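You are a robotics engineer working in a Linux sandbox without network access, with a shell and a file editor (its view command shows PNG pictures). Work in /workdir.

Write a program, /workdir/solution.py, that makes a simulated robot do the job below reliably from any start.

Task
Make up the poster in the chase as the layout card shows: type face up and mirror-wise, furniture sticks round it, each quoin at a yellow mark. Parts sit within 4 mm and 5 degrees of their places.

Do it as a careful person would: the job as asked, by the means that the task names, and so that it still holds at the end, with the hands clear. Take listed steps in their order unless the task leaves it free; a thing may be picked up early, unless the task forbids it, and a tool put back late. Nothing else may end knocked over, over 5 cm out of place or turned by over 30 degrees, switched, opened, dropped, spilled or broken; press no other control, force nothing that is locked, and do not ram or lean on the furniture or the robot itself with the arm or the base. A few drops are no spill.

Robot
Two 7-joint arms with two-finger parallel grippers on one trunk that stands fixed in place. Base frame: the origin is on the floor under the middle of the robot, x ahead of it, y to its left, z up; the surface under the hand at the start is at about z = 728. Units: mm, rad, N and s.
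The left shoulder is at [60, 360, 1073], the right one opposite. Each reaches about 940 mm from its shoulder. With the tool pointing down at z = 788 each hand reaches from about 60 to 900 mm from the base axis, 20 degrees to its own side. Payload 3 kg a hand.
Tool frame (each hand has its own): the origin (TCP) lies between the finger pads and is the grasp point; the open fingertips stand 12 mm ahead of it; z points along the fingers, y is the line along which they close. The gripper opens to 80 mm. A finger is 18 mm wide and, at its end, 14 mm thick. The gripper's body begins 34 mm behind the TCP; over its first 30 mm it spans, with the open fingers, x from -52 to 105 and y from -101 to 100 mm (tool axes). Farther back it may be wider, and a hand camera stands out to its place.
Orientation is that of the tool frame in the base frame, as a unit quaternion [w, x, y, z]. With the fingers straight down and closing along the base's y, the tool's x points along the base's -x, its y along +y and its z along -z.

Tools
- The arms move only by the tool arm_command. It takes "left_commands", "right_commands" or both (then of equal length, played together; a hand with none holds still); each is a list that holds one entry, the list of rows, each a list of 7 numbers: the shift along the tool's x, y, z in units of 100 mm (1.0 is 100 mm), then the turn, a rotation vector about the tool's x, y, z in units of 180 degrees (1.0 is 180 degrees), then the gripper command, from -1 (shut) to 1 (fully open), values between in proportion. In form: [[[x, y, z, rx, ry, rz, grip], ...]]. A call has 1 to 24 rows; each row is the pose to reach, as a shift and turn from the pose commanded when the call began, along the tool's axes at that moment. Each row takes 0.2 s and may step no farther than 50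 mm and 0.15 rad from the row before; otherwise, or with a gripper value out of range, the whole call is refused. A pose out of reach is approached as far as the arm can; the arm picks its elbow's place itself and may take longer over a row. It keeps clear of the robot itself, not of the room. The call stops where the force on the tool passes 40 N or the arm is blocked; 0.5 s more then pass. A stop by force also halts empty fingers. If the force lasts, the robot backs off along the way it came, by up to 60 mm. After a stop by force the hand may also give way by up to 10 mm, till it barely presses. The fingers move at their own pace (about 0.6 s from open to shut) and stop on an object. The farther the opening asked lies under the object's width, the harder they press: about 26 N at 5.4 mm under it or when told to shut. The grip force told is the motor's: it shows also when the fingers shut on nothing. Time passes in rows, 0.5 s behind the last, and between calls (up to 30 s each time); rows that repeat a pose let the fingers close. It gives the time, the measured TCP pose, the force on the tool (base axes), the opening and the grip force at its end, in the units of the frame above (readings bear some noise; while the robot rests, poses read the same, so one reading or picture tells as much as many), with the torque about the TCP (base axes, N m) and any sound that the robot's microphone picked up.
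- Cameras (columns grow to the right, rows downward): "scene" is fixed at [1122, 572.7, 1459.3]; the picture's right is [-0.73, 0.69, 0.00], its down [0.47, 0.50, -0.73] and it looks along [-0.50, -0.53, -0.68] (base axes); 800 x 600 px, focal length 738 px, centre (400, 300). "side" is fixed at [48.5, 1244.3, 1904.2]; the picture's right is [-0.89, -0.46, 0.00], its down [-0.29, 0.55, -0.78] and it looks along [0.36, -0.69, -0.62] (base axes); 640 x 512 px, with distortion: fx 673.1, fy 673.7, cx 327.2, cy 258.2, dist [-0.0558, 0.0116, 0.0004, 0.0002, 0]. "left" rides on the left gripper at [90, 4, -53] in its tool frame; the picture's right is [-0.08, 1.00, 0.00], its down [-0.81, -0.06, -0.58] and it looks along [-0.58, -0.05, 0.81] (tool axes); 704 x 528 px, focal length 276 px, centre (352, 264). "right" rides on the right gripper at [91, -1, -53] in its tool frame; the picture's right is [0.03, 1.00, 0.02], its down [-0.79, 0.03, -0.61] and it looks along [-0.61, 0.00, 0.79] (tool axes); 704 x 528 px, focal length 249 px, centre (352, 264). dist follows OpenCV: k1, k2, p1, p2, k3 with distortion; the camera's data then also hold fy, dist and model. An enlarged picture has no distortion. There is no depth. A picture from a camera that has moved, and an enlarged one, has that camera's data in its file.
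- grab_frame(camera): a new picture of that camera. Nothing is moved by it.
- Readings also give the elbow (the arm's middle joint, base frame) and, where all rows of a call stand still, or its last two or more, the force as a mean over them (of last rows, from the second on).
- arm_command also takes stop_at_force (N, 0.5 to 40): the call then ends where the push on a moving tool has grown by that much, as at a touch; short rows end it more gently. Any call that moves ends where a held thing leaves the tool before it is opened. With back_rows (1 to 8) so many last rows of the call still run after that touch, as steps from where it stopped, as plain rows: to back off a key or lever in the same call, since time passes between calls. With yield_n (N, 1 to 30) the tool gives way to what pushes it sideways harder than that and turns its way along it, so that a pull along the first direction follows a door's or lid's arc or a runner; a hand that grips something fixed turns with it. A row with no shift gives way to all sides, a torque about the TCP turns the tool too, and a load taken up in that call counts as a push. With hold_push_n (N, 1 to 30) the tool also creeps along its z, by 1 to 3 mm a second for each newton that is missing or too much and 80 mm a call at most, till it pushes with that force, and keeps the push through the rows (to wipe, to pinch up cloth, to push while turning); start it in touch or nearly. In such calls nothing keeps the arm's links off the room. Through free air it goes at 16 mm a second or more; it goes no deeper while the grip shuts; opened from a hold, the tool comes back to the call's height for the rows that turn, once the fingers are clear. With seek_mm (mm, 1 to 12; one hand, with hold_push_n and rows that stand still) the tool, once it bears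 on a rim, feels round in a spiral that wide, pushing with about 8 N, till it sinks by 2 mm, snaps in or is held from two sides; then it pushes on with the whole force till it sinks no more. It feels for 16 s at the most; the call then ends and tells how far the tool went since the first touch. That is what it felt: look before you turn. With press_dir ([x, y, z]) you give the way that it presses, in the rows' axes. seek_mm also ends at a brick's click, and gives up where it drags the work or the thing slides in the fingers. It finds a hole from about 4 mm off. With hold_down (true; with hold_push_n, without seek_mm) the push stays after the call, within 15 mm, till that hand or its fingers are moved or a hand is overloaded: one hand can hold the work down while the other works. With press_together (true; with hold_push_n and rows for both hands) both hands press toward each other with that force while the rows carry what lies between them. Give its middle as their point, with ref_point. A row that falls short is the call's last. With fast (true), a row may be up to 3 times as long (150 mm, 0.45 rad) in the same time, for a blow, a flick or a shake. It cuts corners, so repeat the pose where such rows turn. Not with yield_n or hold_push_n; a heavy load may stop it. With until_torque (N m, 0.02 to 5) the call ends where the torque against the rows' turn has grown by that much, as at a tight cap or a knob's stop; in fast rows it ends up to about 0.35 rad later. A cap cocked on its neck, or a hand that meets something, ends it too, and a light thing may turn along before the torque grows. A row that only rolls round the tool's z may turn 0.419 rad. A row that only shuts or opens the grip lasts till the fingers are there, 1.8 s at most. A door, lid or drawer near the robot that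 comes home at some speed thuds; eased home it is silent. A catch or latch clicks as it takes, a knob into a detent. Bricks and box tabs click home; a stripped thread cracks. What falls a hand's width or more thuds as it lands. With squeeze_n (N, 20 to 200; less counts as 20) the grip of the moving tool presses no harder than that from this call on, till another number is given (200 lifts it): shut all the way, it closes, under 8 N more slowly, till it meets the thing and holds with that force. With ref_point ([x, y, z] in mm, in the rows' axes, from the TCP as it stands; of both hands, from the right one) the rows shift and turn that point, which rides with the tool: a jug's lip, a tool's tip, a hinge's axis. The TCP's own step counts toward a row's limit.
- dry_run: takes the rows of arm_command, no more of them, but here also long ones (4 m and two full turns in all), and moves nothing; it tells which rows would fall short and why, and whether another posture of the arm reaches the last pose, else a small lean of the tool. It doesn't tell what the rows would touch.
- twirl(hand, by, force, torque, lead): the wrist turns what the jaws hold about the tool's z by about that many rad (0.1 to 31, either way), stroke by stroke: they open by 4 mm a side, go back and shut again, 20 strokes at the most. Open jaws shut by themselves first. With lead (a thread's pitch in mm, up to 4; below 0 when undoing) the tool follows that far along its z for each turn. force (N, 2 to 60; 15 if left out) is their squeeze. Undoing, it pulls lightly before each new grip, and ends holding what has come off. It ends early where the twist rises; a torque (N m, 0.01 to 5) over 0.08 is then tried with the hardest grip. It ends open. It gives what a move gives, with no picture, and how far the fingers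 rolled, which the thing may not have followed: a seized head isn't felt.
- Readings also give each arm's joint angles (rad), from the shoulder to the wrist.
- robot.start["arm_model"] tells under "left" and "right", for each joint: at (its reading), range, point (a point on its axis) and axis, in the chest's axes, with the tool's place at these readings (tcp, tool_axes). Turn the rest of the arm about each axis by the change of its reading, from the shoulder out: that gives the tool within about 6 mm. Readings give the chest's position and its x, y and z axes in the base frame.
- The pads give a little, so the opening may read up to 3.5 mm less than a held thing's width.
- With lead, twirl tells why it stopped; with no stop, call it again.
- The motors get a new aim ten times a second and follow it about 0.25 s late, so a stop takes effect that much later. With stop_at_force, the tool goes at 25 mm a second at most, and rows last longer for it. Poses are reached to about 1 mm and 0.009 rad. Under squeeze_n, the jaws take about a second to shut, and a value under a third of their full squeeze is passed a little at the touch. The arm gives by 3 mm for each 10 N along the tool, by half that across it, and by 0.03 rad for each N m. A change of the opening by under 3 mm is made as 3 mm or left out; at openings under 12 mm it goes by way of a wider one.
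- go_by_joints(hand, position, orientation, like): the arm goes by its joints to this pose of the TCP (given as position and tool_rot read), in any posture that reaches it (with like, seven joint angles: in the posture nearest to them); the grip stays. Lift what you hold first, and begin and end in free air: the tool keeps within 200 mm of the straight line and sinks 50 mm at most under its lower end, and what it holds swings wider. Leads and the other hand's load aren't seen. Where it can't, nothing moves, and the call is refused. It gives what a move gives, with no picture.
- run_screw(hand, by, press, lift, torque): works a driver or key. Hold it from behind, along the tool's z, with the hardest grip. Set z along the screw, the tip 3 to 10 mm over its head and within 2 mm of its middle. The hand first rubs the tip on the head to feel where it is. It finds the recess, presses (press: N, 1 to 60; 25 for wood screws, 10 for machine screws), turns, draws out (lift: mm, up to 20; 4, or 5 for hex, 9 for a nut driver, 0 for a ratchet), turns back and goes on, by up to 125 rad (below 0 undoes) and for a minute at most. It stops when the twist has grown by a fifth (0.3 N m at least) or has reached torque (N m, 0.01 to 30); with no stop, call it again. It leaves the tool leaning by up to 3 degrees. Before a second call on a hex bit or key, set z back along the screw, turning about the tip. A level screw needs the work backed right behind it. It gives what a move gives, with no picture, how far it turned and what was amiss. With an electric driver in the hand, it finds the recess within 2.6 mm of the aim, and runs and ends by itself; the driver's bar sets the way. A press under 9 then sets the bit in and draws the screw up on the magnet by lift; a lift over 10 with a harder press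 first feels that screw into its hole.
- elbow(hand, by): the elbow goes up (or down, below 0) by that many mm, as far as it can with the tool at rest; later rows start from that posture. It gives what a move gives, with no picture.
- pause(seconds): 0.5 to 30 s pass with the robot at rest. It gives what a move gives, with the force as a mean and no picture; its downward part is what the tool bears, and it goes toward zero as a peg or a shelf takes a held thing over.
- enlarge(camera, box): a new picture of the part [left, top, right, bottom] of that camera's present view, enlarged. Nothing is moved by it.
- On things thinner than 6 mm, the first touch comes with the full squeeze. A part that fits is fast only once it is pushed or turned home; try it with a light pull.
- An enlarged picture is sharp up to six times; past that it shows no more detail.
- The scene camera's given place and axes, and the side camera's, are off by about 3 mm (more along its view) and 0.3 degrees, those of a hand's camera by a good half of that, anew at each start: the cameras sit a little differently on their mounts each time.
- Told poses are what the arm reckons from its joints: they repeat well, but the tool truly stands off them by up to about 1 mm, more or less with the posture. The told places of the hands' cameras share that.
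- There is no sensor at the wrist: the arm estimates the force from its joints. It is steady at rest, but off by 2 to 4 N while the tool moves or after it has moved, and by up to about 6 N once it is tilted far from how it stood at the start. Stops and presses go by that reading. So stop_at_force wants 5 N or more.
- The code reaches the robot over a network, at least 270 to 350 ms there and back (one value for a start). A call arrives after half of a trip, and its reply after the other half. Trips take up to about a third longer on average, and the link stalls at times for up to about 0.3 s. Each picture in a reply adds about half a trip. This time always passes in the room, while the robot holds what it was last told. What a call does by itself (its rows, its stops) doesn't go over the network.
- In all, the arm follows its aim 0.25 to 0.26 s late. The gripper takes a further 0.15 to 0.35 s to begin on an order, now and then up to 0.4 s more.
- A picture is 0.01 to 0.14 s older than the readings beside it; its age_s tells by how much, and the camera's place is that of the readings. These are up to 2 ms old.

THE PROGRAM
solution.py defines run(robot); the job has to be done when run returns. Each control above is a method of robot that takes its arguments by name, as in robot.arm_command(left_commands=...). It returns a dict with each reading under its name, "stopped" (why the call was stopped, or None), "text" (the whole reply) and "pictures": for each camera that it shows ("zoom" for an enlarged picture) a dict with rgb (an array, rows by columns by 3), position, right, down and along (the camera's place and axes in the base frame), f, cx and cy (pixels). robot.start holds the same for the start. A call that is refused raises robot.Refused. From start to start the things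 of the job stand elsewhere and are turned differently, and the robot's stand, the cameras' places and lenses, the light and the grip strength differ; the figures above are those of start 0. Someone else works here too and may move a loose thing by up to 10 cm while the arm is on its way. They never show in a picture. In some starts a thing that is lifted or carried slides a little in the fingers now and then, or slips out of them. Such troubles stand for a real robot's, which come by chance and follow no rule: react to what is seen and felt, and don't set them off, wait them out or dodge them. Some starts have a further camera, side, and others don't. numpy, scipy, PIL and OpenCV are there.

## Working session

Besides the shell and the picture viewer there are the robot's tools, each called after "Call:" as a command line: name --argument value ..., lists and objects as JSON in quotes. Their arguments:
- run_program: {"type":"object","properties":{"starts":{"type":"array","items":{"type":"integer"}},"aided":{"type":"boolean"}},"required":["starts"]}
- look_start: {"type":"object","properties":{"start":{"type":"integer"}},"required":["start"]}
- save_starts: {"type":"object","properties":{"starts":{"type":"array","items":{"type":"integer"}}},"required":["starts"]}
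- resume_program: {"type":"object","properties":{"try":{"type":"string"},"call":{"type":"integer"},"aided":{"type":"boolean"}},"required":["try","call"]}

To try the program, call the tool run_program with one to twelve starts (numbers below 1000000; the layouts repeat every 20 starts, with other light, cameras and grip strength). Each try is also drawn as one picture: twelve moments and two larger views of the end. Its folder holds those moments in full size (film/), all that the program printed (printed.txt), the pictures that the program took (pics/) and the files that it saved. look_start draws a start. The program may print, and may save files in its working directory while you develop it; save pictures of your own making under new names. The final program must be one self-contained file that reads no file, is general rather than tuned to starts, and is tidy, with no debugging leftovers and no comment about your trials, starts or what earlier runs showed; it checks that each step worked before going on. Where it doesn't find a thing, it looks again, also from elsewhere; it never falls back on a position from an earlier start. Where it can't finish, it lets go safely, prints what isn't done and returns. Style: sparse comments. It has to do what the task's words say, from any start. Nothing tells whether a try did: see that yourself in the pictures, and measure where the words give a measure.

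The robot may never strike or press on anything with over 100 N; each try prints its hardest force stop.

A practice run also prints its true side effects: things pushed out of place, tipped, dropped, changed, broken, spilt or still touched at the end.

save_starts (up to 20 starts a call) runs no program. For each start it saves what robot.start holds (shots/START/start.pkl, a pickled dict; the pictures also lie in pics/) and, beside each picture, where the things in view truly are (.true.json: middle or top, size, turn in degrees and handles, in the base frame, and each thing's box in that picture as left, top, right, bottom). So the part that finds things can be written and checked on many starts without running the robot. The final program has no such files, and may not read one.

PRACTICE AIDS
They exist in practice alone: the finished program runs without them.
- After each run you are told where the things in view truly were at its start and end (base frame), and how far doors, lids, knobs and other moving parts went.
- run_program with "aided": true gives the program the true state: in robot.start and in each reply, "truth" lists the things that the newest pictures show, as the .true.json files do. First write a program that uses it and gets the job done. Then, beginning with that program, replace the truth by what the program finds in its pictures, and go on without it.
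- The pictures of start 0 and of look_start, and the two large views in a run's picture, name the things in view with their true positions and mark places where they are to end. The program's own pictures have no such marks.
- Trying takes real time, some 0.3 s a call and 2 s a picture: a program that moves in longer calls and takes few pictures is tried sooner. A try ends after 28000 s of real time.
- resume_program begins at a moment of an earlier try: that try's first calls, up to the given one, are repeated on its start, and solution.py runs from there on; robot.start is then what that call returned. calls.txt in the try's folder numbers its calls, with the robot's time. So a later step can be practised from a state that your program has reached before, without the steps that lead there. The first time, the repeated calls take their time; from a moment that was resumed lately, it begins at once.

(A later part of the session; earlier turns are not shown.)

```bash
cd /workdir && sed -n 1,520p solution.py
```

```text
"""Makes up the PRINT SALE forme in the chase. Units: mm, rad, N."""
import collections
import functools
import itertools

import cv2
import numpy as np
from scipy.spatial.transform import Rotation

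X, Y, Z = np.eye(3)


# ---------------------------------------------------------------- geometry

def rot(vector):
    return cv2.Rodrigues(np.array(vector, float))[0]


def rot_z(angle):
    return rot([0, 0, angle])


def turn_between(a, b):
    axis = np.cross(a, b)
    return unit(axis) * np.arctan2(norm(axis), a @ b)


def with_on_top(up):
    return rot(turn_between(up, Z) if up[2] > -0.999 else np.pi * X)


def rotvec(matrix):
    return Rotation.from_matrix(matrix).as_rotvec()


def norm(v):
    return np.linalg.norm(v, axis=-1)


def unit(v):
    return v / (norm(v)[..., None] + 1e-12)


def wrap(angle):
    return (angle + np.pi) % (2 * np.pi) - np.pi


class Pose:
    def __init__(self, p=(0, 0, 0), R=np.eye(3)):
        self.p, self.R = np.array(p, float), np.array(R, float)

    def __matmul__(self, other):
        return Pose(self(other.p), self.R @ other.R)

    def __call__(self, points):
        return np.asarray(points, float) @ self.R.T + self.p

    def inv(self):
        return Pose(-self.R.T @ self.p, self.R.T)

    def moved(self, shift=(0, 0, 0), turn=(0, 0, 0)):
        return Pose(self.p + shift, rot(turn) @ self.R)

    @property
    def yaw(self):
        return np.arctan2(self.R[1, 0] - self.R[0, 1], self.R[0, 0] + self.R[1, 1])


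class Box:
    SIGNS = np.array(list(itertools.product((-1, 1), repeat=3)))

    def __init__(self, pose, half):
        self.pose, self.half = pose, np.array(half, float)

    @staticmethod
    def between(a, b):
        return Box(Pose(np.add(a, b) / 2), np.abs(np.subtract(b, a)) / 2)

    def at(self, pose):
        return Box(pose @ self.pose, self.half)

    def grown(self, by):
        return Box(self.pose, self.half + by)

    def corners(self):
        return self.pose(self.SIGNS * self.half)

    def hides(self, points, eye):
        start = (points - self.pose.p) @ self.pose.R
        way = (eye - points) @ self.pose.R + 1e-9
        a, b = (0.2 - self.half - start) / way, (self.half - 0.2 - start) / way
        enter, leave = np.minimum(a, b).max(1), np.maximum(a, b).min(1)
        return (enter < leave) & (leave > 0) & (enter < 1)


def separations(boxes, others):
    """For each pair of boxes and each axis that may part them: the axis, their distance and the least that parts."""
    a, b = np.broadcast_arrays(np.array([box.pose.R.T for box in boxes])[:, None],
                               np.array([box.pose.R.T for box in others]))
    crossed = np.cross(a[:, :, :, None], b[:, :, None]).reshape(*a.shape[:2], 9, 3)
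    axes = np.concatenate([a, b, np.where(norm(crossed)[..., None] > 0.01, unit(crossed), Z)], 2)
    between = np.array([box.pose.p for box in boxes])[:, None] - [box.pose.p for box in others]
    least = (np.abs(axes @ a.swapaxes(2, 3)) @ np.array([box.half for box in boxes])[:, None, :, None]
             + np.abs(axes @ b.swapaxes(2, 3)) @ np.array([box.half for box in others])[..., None])
    return axes, (axes @ between[..., None])[..., 0], least[..., 0]


def clearance(boxes, others, shifts=np.zeros(3)):
    """The least gap to the others after each of the shifts; below zero where they overlap."""
    axes, apart, least = separations(boxes, others)
    return (np.abs(apart + np.inner(shifts, axes)) - least).max(-1).min((-1, -2))


def standoff(boxes, others, way=Z):
    """Where the boxes, coming in against `way`, first meet the others; below zero if they get to their place."""
    axes, apart, least = separations(boxes, others)
    rate = axes @ way + 1e-9
    a, b = (least - apart) / rate, (-least - apart) / rate
    first, last = np.maximum(a, b).min(-1), np.minimum(a, b).max(-1)
    return first[first > last].max(initial=-1e3)


# ---------------------------------------------------------------- the things

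class Shape:
    """A solid as points on its edges, each with its tangent and the normals of its two faces."""

    def __init__(self, kind, size, blocks, outlines=(), screens=(), symmetries=(), bevel=0):
        self.kind, self.size = kind, np.array(size, float)
        self.box, self.long = Box(Pose(), self.size / 2), size[0] > 5 * size[1]
        self.blocks, self.screens = list(blocks), list(blocks) + list(screens)
        self.symmetries = [np.eye(3)] + [rot(np.pi * axis) for axis in symmetries]
        lines = []
        for block, i, s, t in itertools.product(blocks, range(3), (-1, 1), (-1, 1)):
            along, n1, n2 = np.roll(np.eye(3), -i, 0) * [[1], [s], [t]]
            a, b = block.pose(block.half * [n1 + n2 - along, n1 + n2 + along])
            lines.append((a, b, n1, n2))
        for pose, polygon in outlines:
            corners, up = pose(np.c_[polygon, np.zeros(len(polygon))]), pose.R[:, 2]
            lines += [(a, b, up, up + bevel * np.cross(unit(a - b), up))
                      for a, b in zip(corners, np.roll(corners, 1, 0))]
        rows, spacing = [], 1 if self.long else 2.5
        for a, b, n1, n2 in lines:
            count = int(min(norm(b - a) / spacing, 2 * np.sqrt(norm(b - a))))
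            rows += [(a + (b - a) * (k + 0.75) / (count + 0.5), unit(b - a), n1, n2) for k in range(count)]
        rows = np.array(rows)
        self.points, self.tangents, self.normals = rows[:, 0], rows[:, 1], rows[:, 2:]
        ends = self.long & (np.abs(self.tangents[:, 1]) > 0.9)
        self.weights = 1 + ends * 12 / size[1]
        self.crease_weights = np.where(ends, self.weights, 0.15 if bevel else 0.5)

    def uprightness(self, up):
        """1 with the right side on top, 0 on a side, -1 face down."""
        return max((turn @ up)[2] for turn in self.symmetries)

    def twins(self, pose):
        return [pose @ Pose(R=turn) for turn in self.symmetries]

    def lookalikes(self, pose):
        if self.long:
            return [pose @ Pose(shift * X) for shift in range(-28, 29, 4) if shift]
        if self.kind == "quoin" and pose.R[2, 2] < 0.7:
            return [pose @ Pose(R=rot(quarter * np.pi / 2 * X)) for quarter in (1, 2, 3)]
        return [pose @ Pose(R=rot_z(np.pi))] if len(self.symmetries) == 1 else []


TYPE_HIGH, BODY, MEASURE, FURNITURE_HIGH = 23.3, 42.0, 139.0, 16.0
QUOIN_SIZE = np.array([52, 16, 16.3])

# Width of each sort and the outline of its face, seen from above; ";" starts a counter.
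GLYPHS = {
    "T": (29, "-7.2,-19.5 -7.2,-11.5 -5,-11 -5,11.2 -7.1,11.2 -7.2,7.6 -13,7.6 -13,19.5 13,19.5 13,7.6 "
              "7.2,7.6 7.1,11.2 5,11.2 5,-11 7.2,-11.5 7.2,-19.5"),
    "N": (33, "-13.3,-19.5 -13.3,11 -15,11.5 -15,19.5 -4.1,19.5 -4.1,11.5 -5.6,11.1 -5.6,0 3.1,19.5 15,19.5 "
              "15,11.5 13.4,11 13.4,-11.1 15,-11.6 15,-19.5 4.1,-19.5 4.1,-11.5 5.6,-11.2 5.6,2 -4,-19.5"),
    "I": (16, "6.5,-19.5 -6.5,-19.5 -6.5,-11.6 -4.9,-11.1 -4.9,11.1 -6.5,11.6 -6.5,19.5 6.5,19.5 6.5,11.6 "
              "4.9,11.1 4.9,-11.1 6.5,-11.6"),
    "R": (31, "-14,-19.5 -14,-11.7 -12.5,-11.3 -11.8,-4 -9,-1.3 -11.5,1.4 -12.6,4.8 -12.6,11.4 -11,16 "
              "-8.7,18.1 -4.5,19.5 14,19.5 14,11.5 12.3,11.1 12.3,-11.1 14,-11.6 14,-19.5 -0.6,-19.5 "
              "-0.6,-11.7 1.7,-11.3 1.7,-3.3 -0.7,-3.3 -2.2,-5.1 -2.4,-19.5; "
              "1.5,3.2 1.5,11.3 -0.9,11.3 -2.2,9.8 -2.2,4.6 -1.2,3.3"),
    "P": (30, "-2.9,-19.5 -2.9,-11.5 0.7,-11.2 0.7,-4.4 -7.8,-3.5 -11.6,-0.8 -13.5,4.2 -13.5,10.3 -11.9,15.8 "
              "-9.7,18 -6.1,19.5 13.5,19.5 13.5,11.6 11.5,11 11.5,-11 13.4,-11.6 13.4,-19.5; "
              "-1.6,3.2 0.8,3.3 0.8,11.3 -1.4,11.3 -2.6,10 -2.6,4.7"),
    "star": (24, "6.5,-9.5 0,-5.1 -6.5,-9.5 -4.4,-1.9 -10.4,2.8 -2.8,3.1 0,10.5 2.8,3.1 10.4,2.8 4.4,-1.9"),
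    "E": (27, "-12,-19.5 -12,-3.4 -4.2,-3.4 -4,-11.2 0.4,-11.2 0.4,-2.9 -2.7,-2.2 -2.7,3.1 0.4,3.8 0.4,11.2 "
              "-4,11.2 -4.2,4.4 -12,4.4 -12,19.5 12,19.5 12,11.6 10.3,11.2 10.3,-11.2 12,-11.6 12,-19.5"),
    "L": (26, "11.5,-19.5 -11.5,-19.5 -11.5,-6.7 -4.3,-6.7 -4.2,-11.2 -0.3,-11.2 -0.3,11.1 -3.7,11.7 "
              "-3.7,19.5 11.5,19.5 11.5,11.6 9.8,11.1 9.8,-11.1 11.5,-11.6"),
    "A": (33, "15,-19.5 1.8,-19.5 1.8,-11.4 4,-10.9 3.4,-7.3 -1.7,-7.3 -2.2,-10.9 -0.1,-11.4 -0.1,-19.5 "
              "-15,-19.5 -15,-11.4 -13.5,-11 -6.7,19.5 6.9,19.5 13.5,-11 15,-11.4; -0.6,-1.6 2.6,-1.6 1,8.1"),
    "S": (29, "-2.5,-19.5 -7.6,-18.1 -10.9,-15.2 -12.9,-10.3 -12.9,-4.2 -10.8,0.8 -6.9,3.9 -0.3,6.8 0.9,8.5 "
              "0.2,10.4 -3.2,10.4 -4.1,8.2 -11.5,8.2 -11.5,16.6 -4.9,19.3 1.4,19.6 5.4,19.1 9.3,17.2 11.9,14 "
              "12.9,10.9 12.8,4.5 10.3,-0.7 7.8,-2.8 0.3,-6.3 -0.8,-8 0.2,-10 3.2,-9.8 4.1,-7.3 12.8,-7.3 "
              "12.8,-16.8 6,-19.3"),
}


def rectangle(x, y, width, height):
    return np.array([[-1, -1], [1, -1], [1, 1], [-1, 1]]) * [width / 2, height / 2] + [x, y]


def glyph(name):
    return [np.array([pair.split(",") for pair in loop.split()], float) for loop in GLYPHS[name][1].split(";")]


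def type_shape(kind, width, depth, relief, polygons, symmetries, bevel=0):
    top = TYPE_HIGH / 2
    body = Box.between([-width / 2, -depth / 2, -top], [width / 2, depth / 2, top - relief])
    face = Box.between([*polygons[0].min(0), top - relief - 0.2], [*polygons[0].max(0), top])
    outlines = [(Pose(top * Z), polygon) for polygon in polygons]
    return Shape(kind, [width, depth, TYPE_HIGH], [body], outlines, [face], symmetries, bevel)


def stick_shape(kind, width):
    size = np.array([MEASURE, width, FURNITURE_HIGH])
    return Shape(kind, size, [Box(Pose(), size / 2)], symmetries=[Z, X, Y])


def quoin_shape():
    """Two steel halves with a seam all round; only the brass nut tells the top from the bottom."""
    size, turn = QUOIN_SIZE, np.arange(12) * np.pi / 6
    seam = [(Pose(size / 2 * Z), rectangle(x, 0, 20, 1.2)) for x in (-16, 16)]
    for quarter, length in ((1, 16), (2, 52), (3, 16)):
        face = rot(quarter * np.pi / 2 * Y)
        seam.append((Pose(size / 2 * face[:, 2], face), rectangle(0, 0, length, 1.2)))
    nut = [(Pose((size / 2 + 0.5) * Z), polygon)
           for polygon in (6.1 * np.c_[np.cos(turn), np.sin(turn)], rectangle(0, 0, 5, 5))]
    return Shape("quoin", size, [Box(Pose(), size / 2)], seam + nut, symmetries=[Z])


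NUT_AND_STEEL = np.c_[np.vstack([[(4.4, 0), (0, 4.4), (-4.4, 0), (0, -4.4)], rectangle(0, 0, 22, 8)]), np.full(8, 8.6)]
QUOIN_SIDE = np.array([[(x, QUOIN_SIZE[1] / 2, z) for z in range(-6, 7)] for x in range(-20, 21, 5)])
QUOIN_END = Shape("quoin", QUOIN_SIZE, [Box(Pose(QUOIN_SIZE / 2 * X), QUOIN_SIZE / 2 * (Y + Z))],
                  screens=[Box(Pose(), QUOIN_SIZE / 2)])
SHAPES = {shape.kind: shape for shape in [
    stick_shape("wide", 21), stick_shape("narrow", 13), quoin_shape(),
    type_shape("rule", MEASURE, 6, 3, [rectangle(0, 0, MEASURE, 3)], [Z], 2),
    *(type_shape(name, GLYPHS[name][0], BODY, 2.4, glyph(name), [Z] * (name == "I")) for name in GLYPHS)]}
STOCK = [*SHAPES, "wide", "narrow", "quoin"]

# Chase frame: origin on the bed in the inner corner at foot left, x to the right, y to the head.
INNER_X, INNER_Y, WALL, WALL_HIGH, BED_HIGH, BED_RIM = 191.7, 142.1, 14.0, 16.0, 6.0, 8.0
MIDDLE = np.array([INNER_X / 2, INNER_Y / 2, 0])
MARKS = np.array([[91.7, -WALL / 2, WALL_HIGH + 0.3], [INNER_X + WALL / 2, INNER_Y / 2, WALL_HIGH + 0.3]])


def chase_shape():
    walls = [Box.between([-WALL, -WALL, 0], [0, INNER_Y + WALL, WALL_HIGH]),
             Box.between([INNER_X, -WALL, 0], [INNER_X + WALL, INNER_Y + WALL, WALL_HIGH]),
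             Box.between([0, -WALL, 0], [INNER_X, 0, WALL_HIGH]),
             Box.between([0, INNER_Y, 0], [INNER_X, INNER_Y + WALL, WALL_HIGH])]
    marks = [(Pose(MARKS[0]), rectangle(0, 0, 18, 10)), (Pose(MARKS[1]), rectangle(0, 0, 10, 18))]
    return Shape("chase", [INNER_X, INNER_Y, WALL_HIGH], walls, marks)


CHASE = chase_shape()
BED = Box.between([-WALL - BED_RIM, -WALL - BED_RIM, -BED_HIGH],
                  [INNER_X + WALL + BED_RIM, INNER_Y + WALL + BED_RIM, 0])

# Card frame: origin on the table under the middle of its front edge. It leans back and shows the chase enlarged.
CARD_FACE, CARD_SCALE = Pose([0, 0, 6], rot(np.pi / 3 * X)), 1.5
DRAWING = CARD_FACE @ Pose([-142.8, 28.9, 0])
CARD_MARKS = DRAWING(CARD_SCALE * MARKS * [1, 1, 0])


def card_shape():
    drawn = [rectangle(INNER_X / 2, INNER_Y / 2, INNER_X + rim, INNER_Y + rim) for rim in (0, 2 * WALL)]
    drawn += [rectangle(*MARKS[0, :2], 18, 10), rectangle(*MARKS[1, :2], 10, 18),
              rectangle(MARKS[0, 0], 8.5, 52, 16)]
    outlines = [(CARD_FACE, rectangle(0, 150, 420, 300))] + [(DRAWING, CARD_SCALE * p) for p in drawn]
    board = Box.between([-211, -7, -120], [211, 302, 0]).at(CARD_FACE)
    return Shape("card", [425, 305, 264], [], outlines, [board])


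CARD = card_shape()

GAP, WIDE, NARROW, RULE, QUOIN = 0.3, *(SHAPES[kind].size[1] for kind in ("wide", "narrow", "rule", "quoin"))


class Slot:
    """A part's place in the chase frame, and where it comes to lie when pushed up to the head and the left."""

    def __init__(self, name, kind, packed, play, pushes, upright=False):
        self.name, self.shape, self.pushes = name, SHAPES[kind], pushes
        self.packed = Pose([*packed, self.shape.size[2] / 2], rot_z(np.pi / 2 * upright))
        self.place = self.packed.moved([*play, 0])


def sort_slot(kind, line, before):
    x = WIDE + sum(GLYPHS[name][0] for name in before) + GLYPHS[kind][0] / 2
    y = INNER_Y - WIDE - BODY / 2 - line * (BODY + RULE)
    return Slot("sort " + kind, kind, (x, y), (GAP * (len(before) + 2), -GAP * (2 + 2 * line)), [-X, Y])


def forme(lines):
    """The slots in the order of work: head and left sticks, the type, the other sticks, the quoins."""
    middle, foot = WIDE + MEASURE / 2, INNER_Y - WIDE - 2 * BODY - RULE - NARROW
    side = WIDE + MEASURE + NARROW
    upper, lower = ([sort_slot(kind, n, line[:k]) for k, kind in enumerate(line)] for n, line in enumerate(lines))
    return [Slot("left stick", "wide", (WIDE / 2, INNER_Y / 2), (GAP, 0), [-X], True),
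            Slot("head stick", "wide", (middle, INNER_Y - WIDE / 2), (4 * GAP, -GAP), [-X, Y]),
            *upper,
            Slot("rule", "rule", (middle, INNER_Y - WIDE - BODY - RULE / 2), (4 * GAP, -3 * GAP), [-X, Y]),
            *lower,
            Slot("foot stick", "narrow", (middle + 4 * GAP, foot + NARROW / 2), (0, -5 * GAP), [-X, Y]),
            Slot("right stick", "narrow", (side - NARROW / 2, INNER_Y / 2), (7 * GAP, 0), [-X], True),
            Slot("foot quoin", "quoin", (MARKS[0, 0], foot / 2), (0, GAP + (QUOIN - foot) / 2), []),
            Slot("right quoin", "quoin", ((side + INNER_X) / 2, MARKS[1, 1]),
                 ((INNER_X - side - QUOIN) / 2 - GAP, 0), [], True)]


# ---------------------------------------------------------------- vision

BINS = 12


class View:
    """A picture with its camera, and the boxes (the hand) that stand before it."""

    def __init__(self, rgb, camera, f, centre, screens=(), grey=(1, 1, 1)):
        self.rgb, self.camera, self.f, self.centre = rgb, camera, f, np.array(centre, float)
        self.screens, self.grey = list(screens), grey
        self.extent = np.array(rgb.shape[1::-1])
        r, g, b = cv2.split(cv2.GaussianBlur(rgb.astype(np.float32), (0, 0), 0.7))
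        mean = (r + g + b) / 3
        light = cv2.blur(mean, (21, 21)) + 20
        self.edges = np.zeros((*mean.shape, 2), np.float32)
        for channel in (mean, 1.5 * (r - g), 1.2 * ((r + g) / 2 - b)):
            dx, dy = (cv2.Scharr(channel, -1, i, 1 - i, scale=1 / 32) / light for i in (1, 0))
            self.edges += np.dstack([dx * dx - dy * dy, 2 * dx * dy])

    def project(self, points):
        local = (points - self.camera.p) @ self.camera.R
        return self.centre + self.f * local[..., :2] / np.maximum(local[..., 2:], 1)

    def shows(self, pixels):
        return ((pixels > 2) & (pixels < self.extent - 3)).all(-1)

    def on_level(self, pixels, z):
        flat = (np.asarray(pixels, float) - self.centre) / self.f
        way = flat @ self.camera.R[:, :2].T + self.camera.R[:, 2]
        return self.camera.p + way * (z - self.camera.p[2]) / np.minimum(way[..., 2:], -1e-3)

    def colours(self, points):
        return sample(self.rgb, self.project(points)[None])[0].astype(float)

    def warm(self, points):
        """Whether the points may show wood or brass, rather than steel or the bench."""
        colours = self.colours(points)
        r, g, b = (colours / self.grey).T
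        return (r - b > 0.022 * (r + g + b)) | (colours[:, 0] > 245)

    def open_to(self, points, screens=()):
        free = self.shows(self.project(points))
        for box in [*self.screens, *screens]:
            free &= ~box.hides(points, self.camera.p)
        return free

    def plan(self, low, high, z, pitch):
        """The same picture from a camera that looks straight down, at `pitch` mm a pixel on level z."""
        size = tuple(int(n) for n in np.subtract(high, low) / pitch)
        columns, rows = np.meshgrid(low[0] + pitch * np.arange(size[0]), high[1] - pitch * np.arange(size[1]))
        pixels = self.project(np.dstack([columns, rows, np.full_like(rows, z)]))
        eye = self.camera.p
        shrink = pitch * self.f / norm(eye - [*np.add(low, high) / 2, z])
        rgb = sample(cv2.GaussianBlur(self.rgb, (0, 0), max(0.3, 0.35 * shrink)), pixels)
        view = View(rgb, Pose(eye, np.diag([1, -1, -1])), (eye[2] - z) / pitch,
                    [(eye[0] - low[0]) / pitch, (high[1] - eye[1]) / pitch])
        view.edges[~self.shows(pixels)] = 0
        return view

    def responses(self):
        """For each of BINS directions, how clearly an edge with that normal lies at or beside each pixel."""
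        strength = np.sqrt(norm(self.edges))
        angle = np.arctan2(self.edges[..., 1], self.edges[..., 0]) / 2
        clear = np.clip((strength - 0.012) / 0.04, 0, 1) * np.clip(
            1.6 * strength / (cv2.dilate(strength, np.ones((3, 3))) + 1e-6) - 0.6, 0, 1)
        maps = []
        for k in range(BINS):
            off = np.abs((angle - k * np.pi / BINS + np.pi / 2) % np.pi - np.pi / 2)
            exact = (clear * np.clip(2 - off / 0.22, 0, 1)).astype(np.float32)
            maps.append((100 * np.maximum(exact, 0.75 * cv2.dilate(exact, np.ones((3, 3))))).astype(np.uint16))
        return maps


def sample(image, pixels):
    pixels = np.clip(pixels, -5, 5000).astype(np.float32)
    return cv2.remap(image, pixels, None, cv2.INTER_LINEAR, borderMode=cv2.BORDER_REPLICATE)


def visible_edges(shape, pose, view, screens=()):
    """The edge points that the view shows: places, pixels, picture normals, and weights."""
    points = pose(shape.points)
    facing = np.einsum("nij,nj->ni", shape.normals @ pose.R.T, unit(view.camera.p - points))
    keep = np.flatnonzero(facing.max(1) > 0.04)
    keep = keep[view.open_to(points[keep], [*screens, *(box.at(pose) for box in shape.screens)])]
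    points = points[keep]
    pixels = view.project(points)
    along = unit(view.project(points + 0.5 * shape.tangents[keep] @ pose.R.T) - pixels)
    crease = (facing.min(1) > 0) & (facing[:, 0] != facing[:, 1])
    weights = np.where(crease, shape.crease_weights, shape.weights)
    # Seen at a slant, polished steel only mirrors what lies round it.
    if shape.kind == "quoin":
        weights = np.minimum(facing.max(1) / 0.7, 1) ** 3
    return points, pixels, along[:, ::-1] * [1, -1], weights[keep]


def match_edges(shape, pose, view, reach, screens=()):
    """Pairs edge points with picture edges up to `reach` mm away.

    Gives the points, the way in which each is off, how far (mm), how clear the edge is, and mm per pixel.
    """
    points, pixels, normals, share = visible_edges(shape, pose, view, screens)
    if not len(points):
        return points, points, *np.zeros((4, 0))
    local = (points - view.camera.p) @ view.camera.R
    ways = np.c_[normals, -(normals * local[:, :2]).sum(1) / local[:, 2]] @ view.camera.R.T
    pitch = local[:, 2] / view.f / norm(ways)
    span = np.clip(reach / pitch, 1.6, 30)
    steps = np.arange(-np.ceil(span.max()) - 1, np.ceil(span.max()) + 2)
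    field = sample(view.edges, pixels[:, None] + steps[:, None] * normals[:, None])
    across = np.einsum("nkc,nc->nk", field, np.c_[normals[:, 0] ** 2 - normals[:, 1] ** 2, 2 * normals.prod(1)])
    strength = np.sqrt(np.maximum(across, 0))
    before, here, after = strength[:, :-2], strength[:, 1:-1], strength[:, 2:]
    aligned = np.clip((across / (norm(field) + 1e-12) - 0.6) / 0.3, 0, 1)[:, 1:-1]
    clear = (here >= before) * (here > after) * aligned * here ** 2 / (here ** 2 + 0.016 ** 2)
    off = steps[1:-1] + np.clip(0.5 * (after - before) / np.maximum(2 * here - before - after, 1e-9), -1, 1)
    merit = clear * here ** 0.3 * np.maximum(1 - (off / span[:, None]) ** 2, 0)
    pick = np.arange(len(points)), merit.argmax(1)
    return points, unit(ways), off[pick] * pitch, clear[pick] * (merit[pick] > 0), pitch, share


def edge_terms(shape, pose, view, reach, screens=()):
    points, ways, off, clear, pitch, share = match_edges(shape, pose, view, reach, screens)
    weight = share * clear / (1 + (2.5 * off / np.maximum(reach, 1.6 * pitch)) ** 2) / (0.5 ** 2 + pitch ** 2)
    return points, ways, off, weight


def support(shape, pose, views, screens=(), slack=0.45):
    """How much of the shape's edges the views confirm (0 to 1)."""
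    found, expected = 0.0, 4.0
    for view in views:
        _, _, off, clear, pitch, share = match_edges(shape, pose, view, 2.2 * slack, screens)
        found += (share * clear * np.clip(2 - np.abs(off) / np.hypot(slack, 0.6 * pitch), 0, 1)).sum()
        expected += share.sum()
    return found / expected


def nut_seen(quoin, views, screens):
    """1 if a quoin's nut shows where this pose puts it, -1 if it does not, 0 where no view tells."""
    points, votes = quoin(NUT_AND_STEEL), 0
    for view in views:
        if unit(view.camera.p - points[0]) @ quoin.R[:, 2] > 0.2 and view.open_to(points, screens).all():
            colours = view.colours(points) + 1
            nut, steel = (colours[:, 2] / colours.sum(1)).reshape(2, 4).mean(1)
            votes += np.clip((steel - nut - 0.02) / 0.01, -1, 1)
    return np.clip(votes, -1, 1)


def streak(lines, view, screens):
    """The contrast that the view shows on most of these lines of points."""
    seen = view.open_to(np.vstack(lines), screens).reshape(len(lines), -1).all(1)
    light = sample(view.rgb, view.project(lines)).sum(2)[seen] + 1
    return np.percentile(1 - light.min(1) / light.max(1), 25) if seen.mean() > 0.5 else 0


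def quoin_signs(quoin, views, screens):
    """What speaks for a quoin's pose besides its edges: the nut and, if it has toppled, two ends and a plain side."""
    nut = nut_seen(quoin, views, screens)
    credit, twins = min(0.1 * nut, 0.3 * nut), SHAPES["quoin"].twins(quoin)
    if quoin.R[2, 2] > 0.99:
        return credit
    end = min(support(QUOIN_END, twin, views, screens, slack=0.8) for twin in twins) if len(views) > 1 else 1
    seam = max(streak(twin(QUOIN_SIDE), view, screens) if twin.R[2, 1] > 0.7 else 0 for twin in twins for view in views)
    return credit - 0.7 * max(0.5 - end, 0) - np.clip(seam - 0.12, 0, 0.3) - 0.12 * (abs(quoin.R[2, 0]) > 0.8)


FLAT = (20, 20, 0.6, 0.002, 0.002, 0.5)
FREE = (20, 20, 20, 0.5, 0.5, 0.5)


def fit(shape, pose, views, freedom=FLAT, reaches=(3, 2, 1.2, 0.8, 0.8), screens=(), axes=np.eye(3)):
    """Moves the pose till the shape's edges lie on those in the views; `freedom` is its spread along `axes`."""
    start, state = pose, np.zeros(6)
    basis = np.kron(np.eye(2), axes) * freedom
    for reach in reaches:
        normal, pull = np.eye(6), -state
        for view in views:
            points, ways, off, weight = edge_terms(shape, pose, view, reach, screens)
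            rows = np.c_[ways, np.cross(points - pose.p, ways)] @ basis
            normal, pull = normal + rows.T * weight @ rows, pull + rows.T * weight @ off
        state = state + np.linalg.solve(normal, pull)
        pose = start.moved(*np.split(basis @ state, 2))
    return pose


def search(shape, up, view, centre, radius, count):
    """The `count` poses near `centre`, resting at its height with direction `up` on top, that match the view best."""
    flat = np.abs(up).max() > 0.99
    height, pitch, span = np.abs(up) @ shape.size, 1.2, radius + norm(shape.size) / 2 + 12
    plan = view.plan(centre[:2] - span, centre[:2] + span, centre[2] + (height - 1 if flat else 0.7 * height), pitch)
    maps, n, middle = plan.responses(), 2 * int(radius / pitch) + 1, centre + height / 2 * Z
    circle = np.pi if any(np.allclose(turn @ up, up) for turn in shape.symmetries[1:]) else 2 * np.pi
    turns = [rot_z(yaw) @ with_on_top(up)
             for yaw in np.linspace(0, circle, int(circle * norm(shape.size) / 5), endpoint=False)]
    best, which = np.zeros((2, n, n), np.uint16)
    for index, turn in enumerate(turns):
        points, pixels, normals, _ = visible_edges(shape, Pose(middle, turn), plan)
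        used = np.flatnonzero(points[:, 2] > centre[2] + (height - 4 if flat else -1))
        if len(used) < 15:
            continue
        used = used[np.linspace(0, len(used) - 1, 80).astype(int)]
        bins = np.rint(np.arctan2(normals[used, 1], normals[used, 0]) * BINS / np.pi).astype(int) % BINS
        total = np.zeros((n, n), np.uint16)
        for k, (u, v) in zip(bins, np.clip(np.rint(pixels[used]).astype(int) - n // 2, 0, plan.extent - n)):
            total += maps[k][v:v + n, u:u + n]
        which[total > best] = index
        best = np.maximum(best, total)
    shifts = pitch * np.dstack([*np.meshgrid(np.arange(n) - n // 2, n // 2 - np.arange(n)), np.zeros((n, n))])
```

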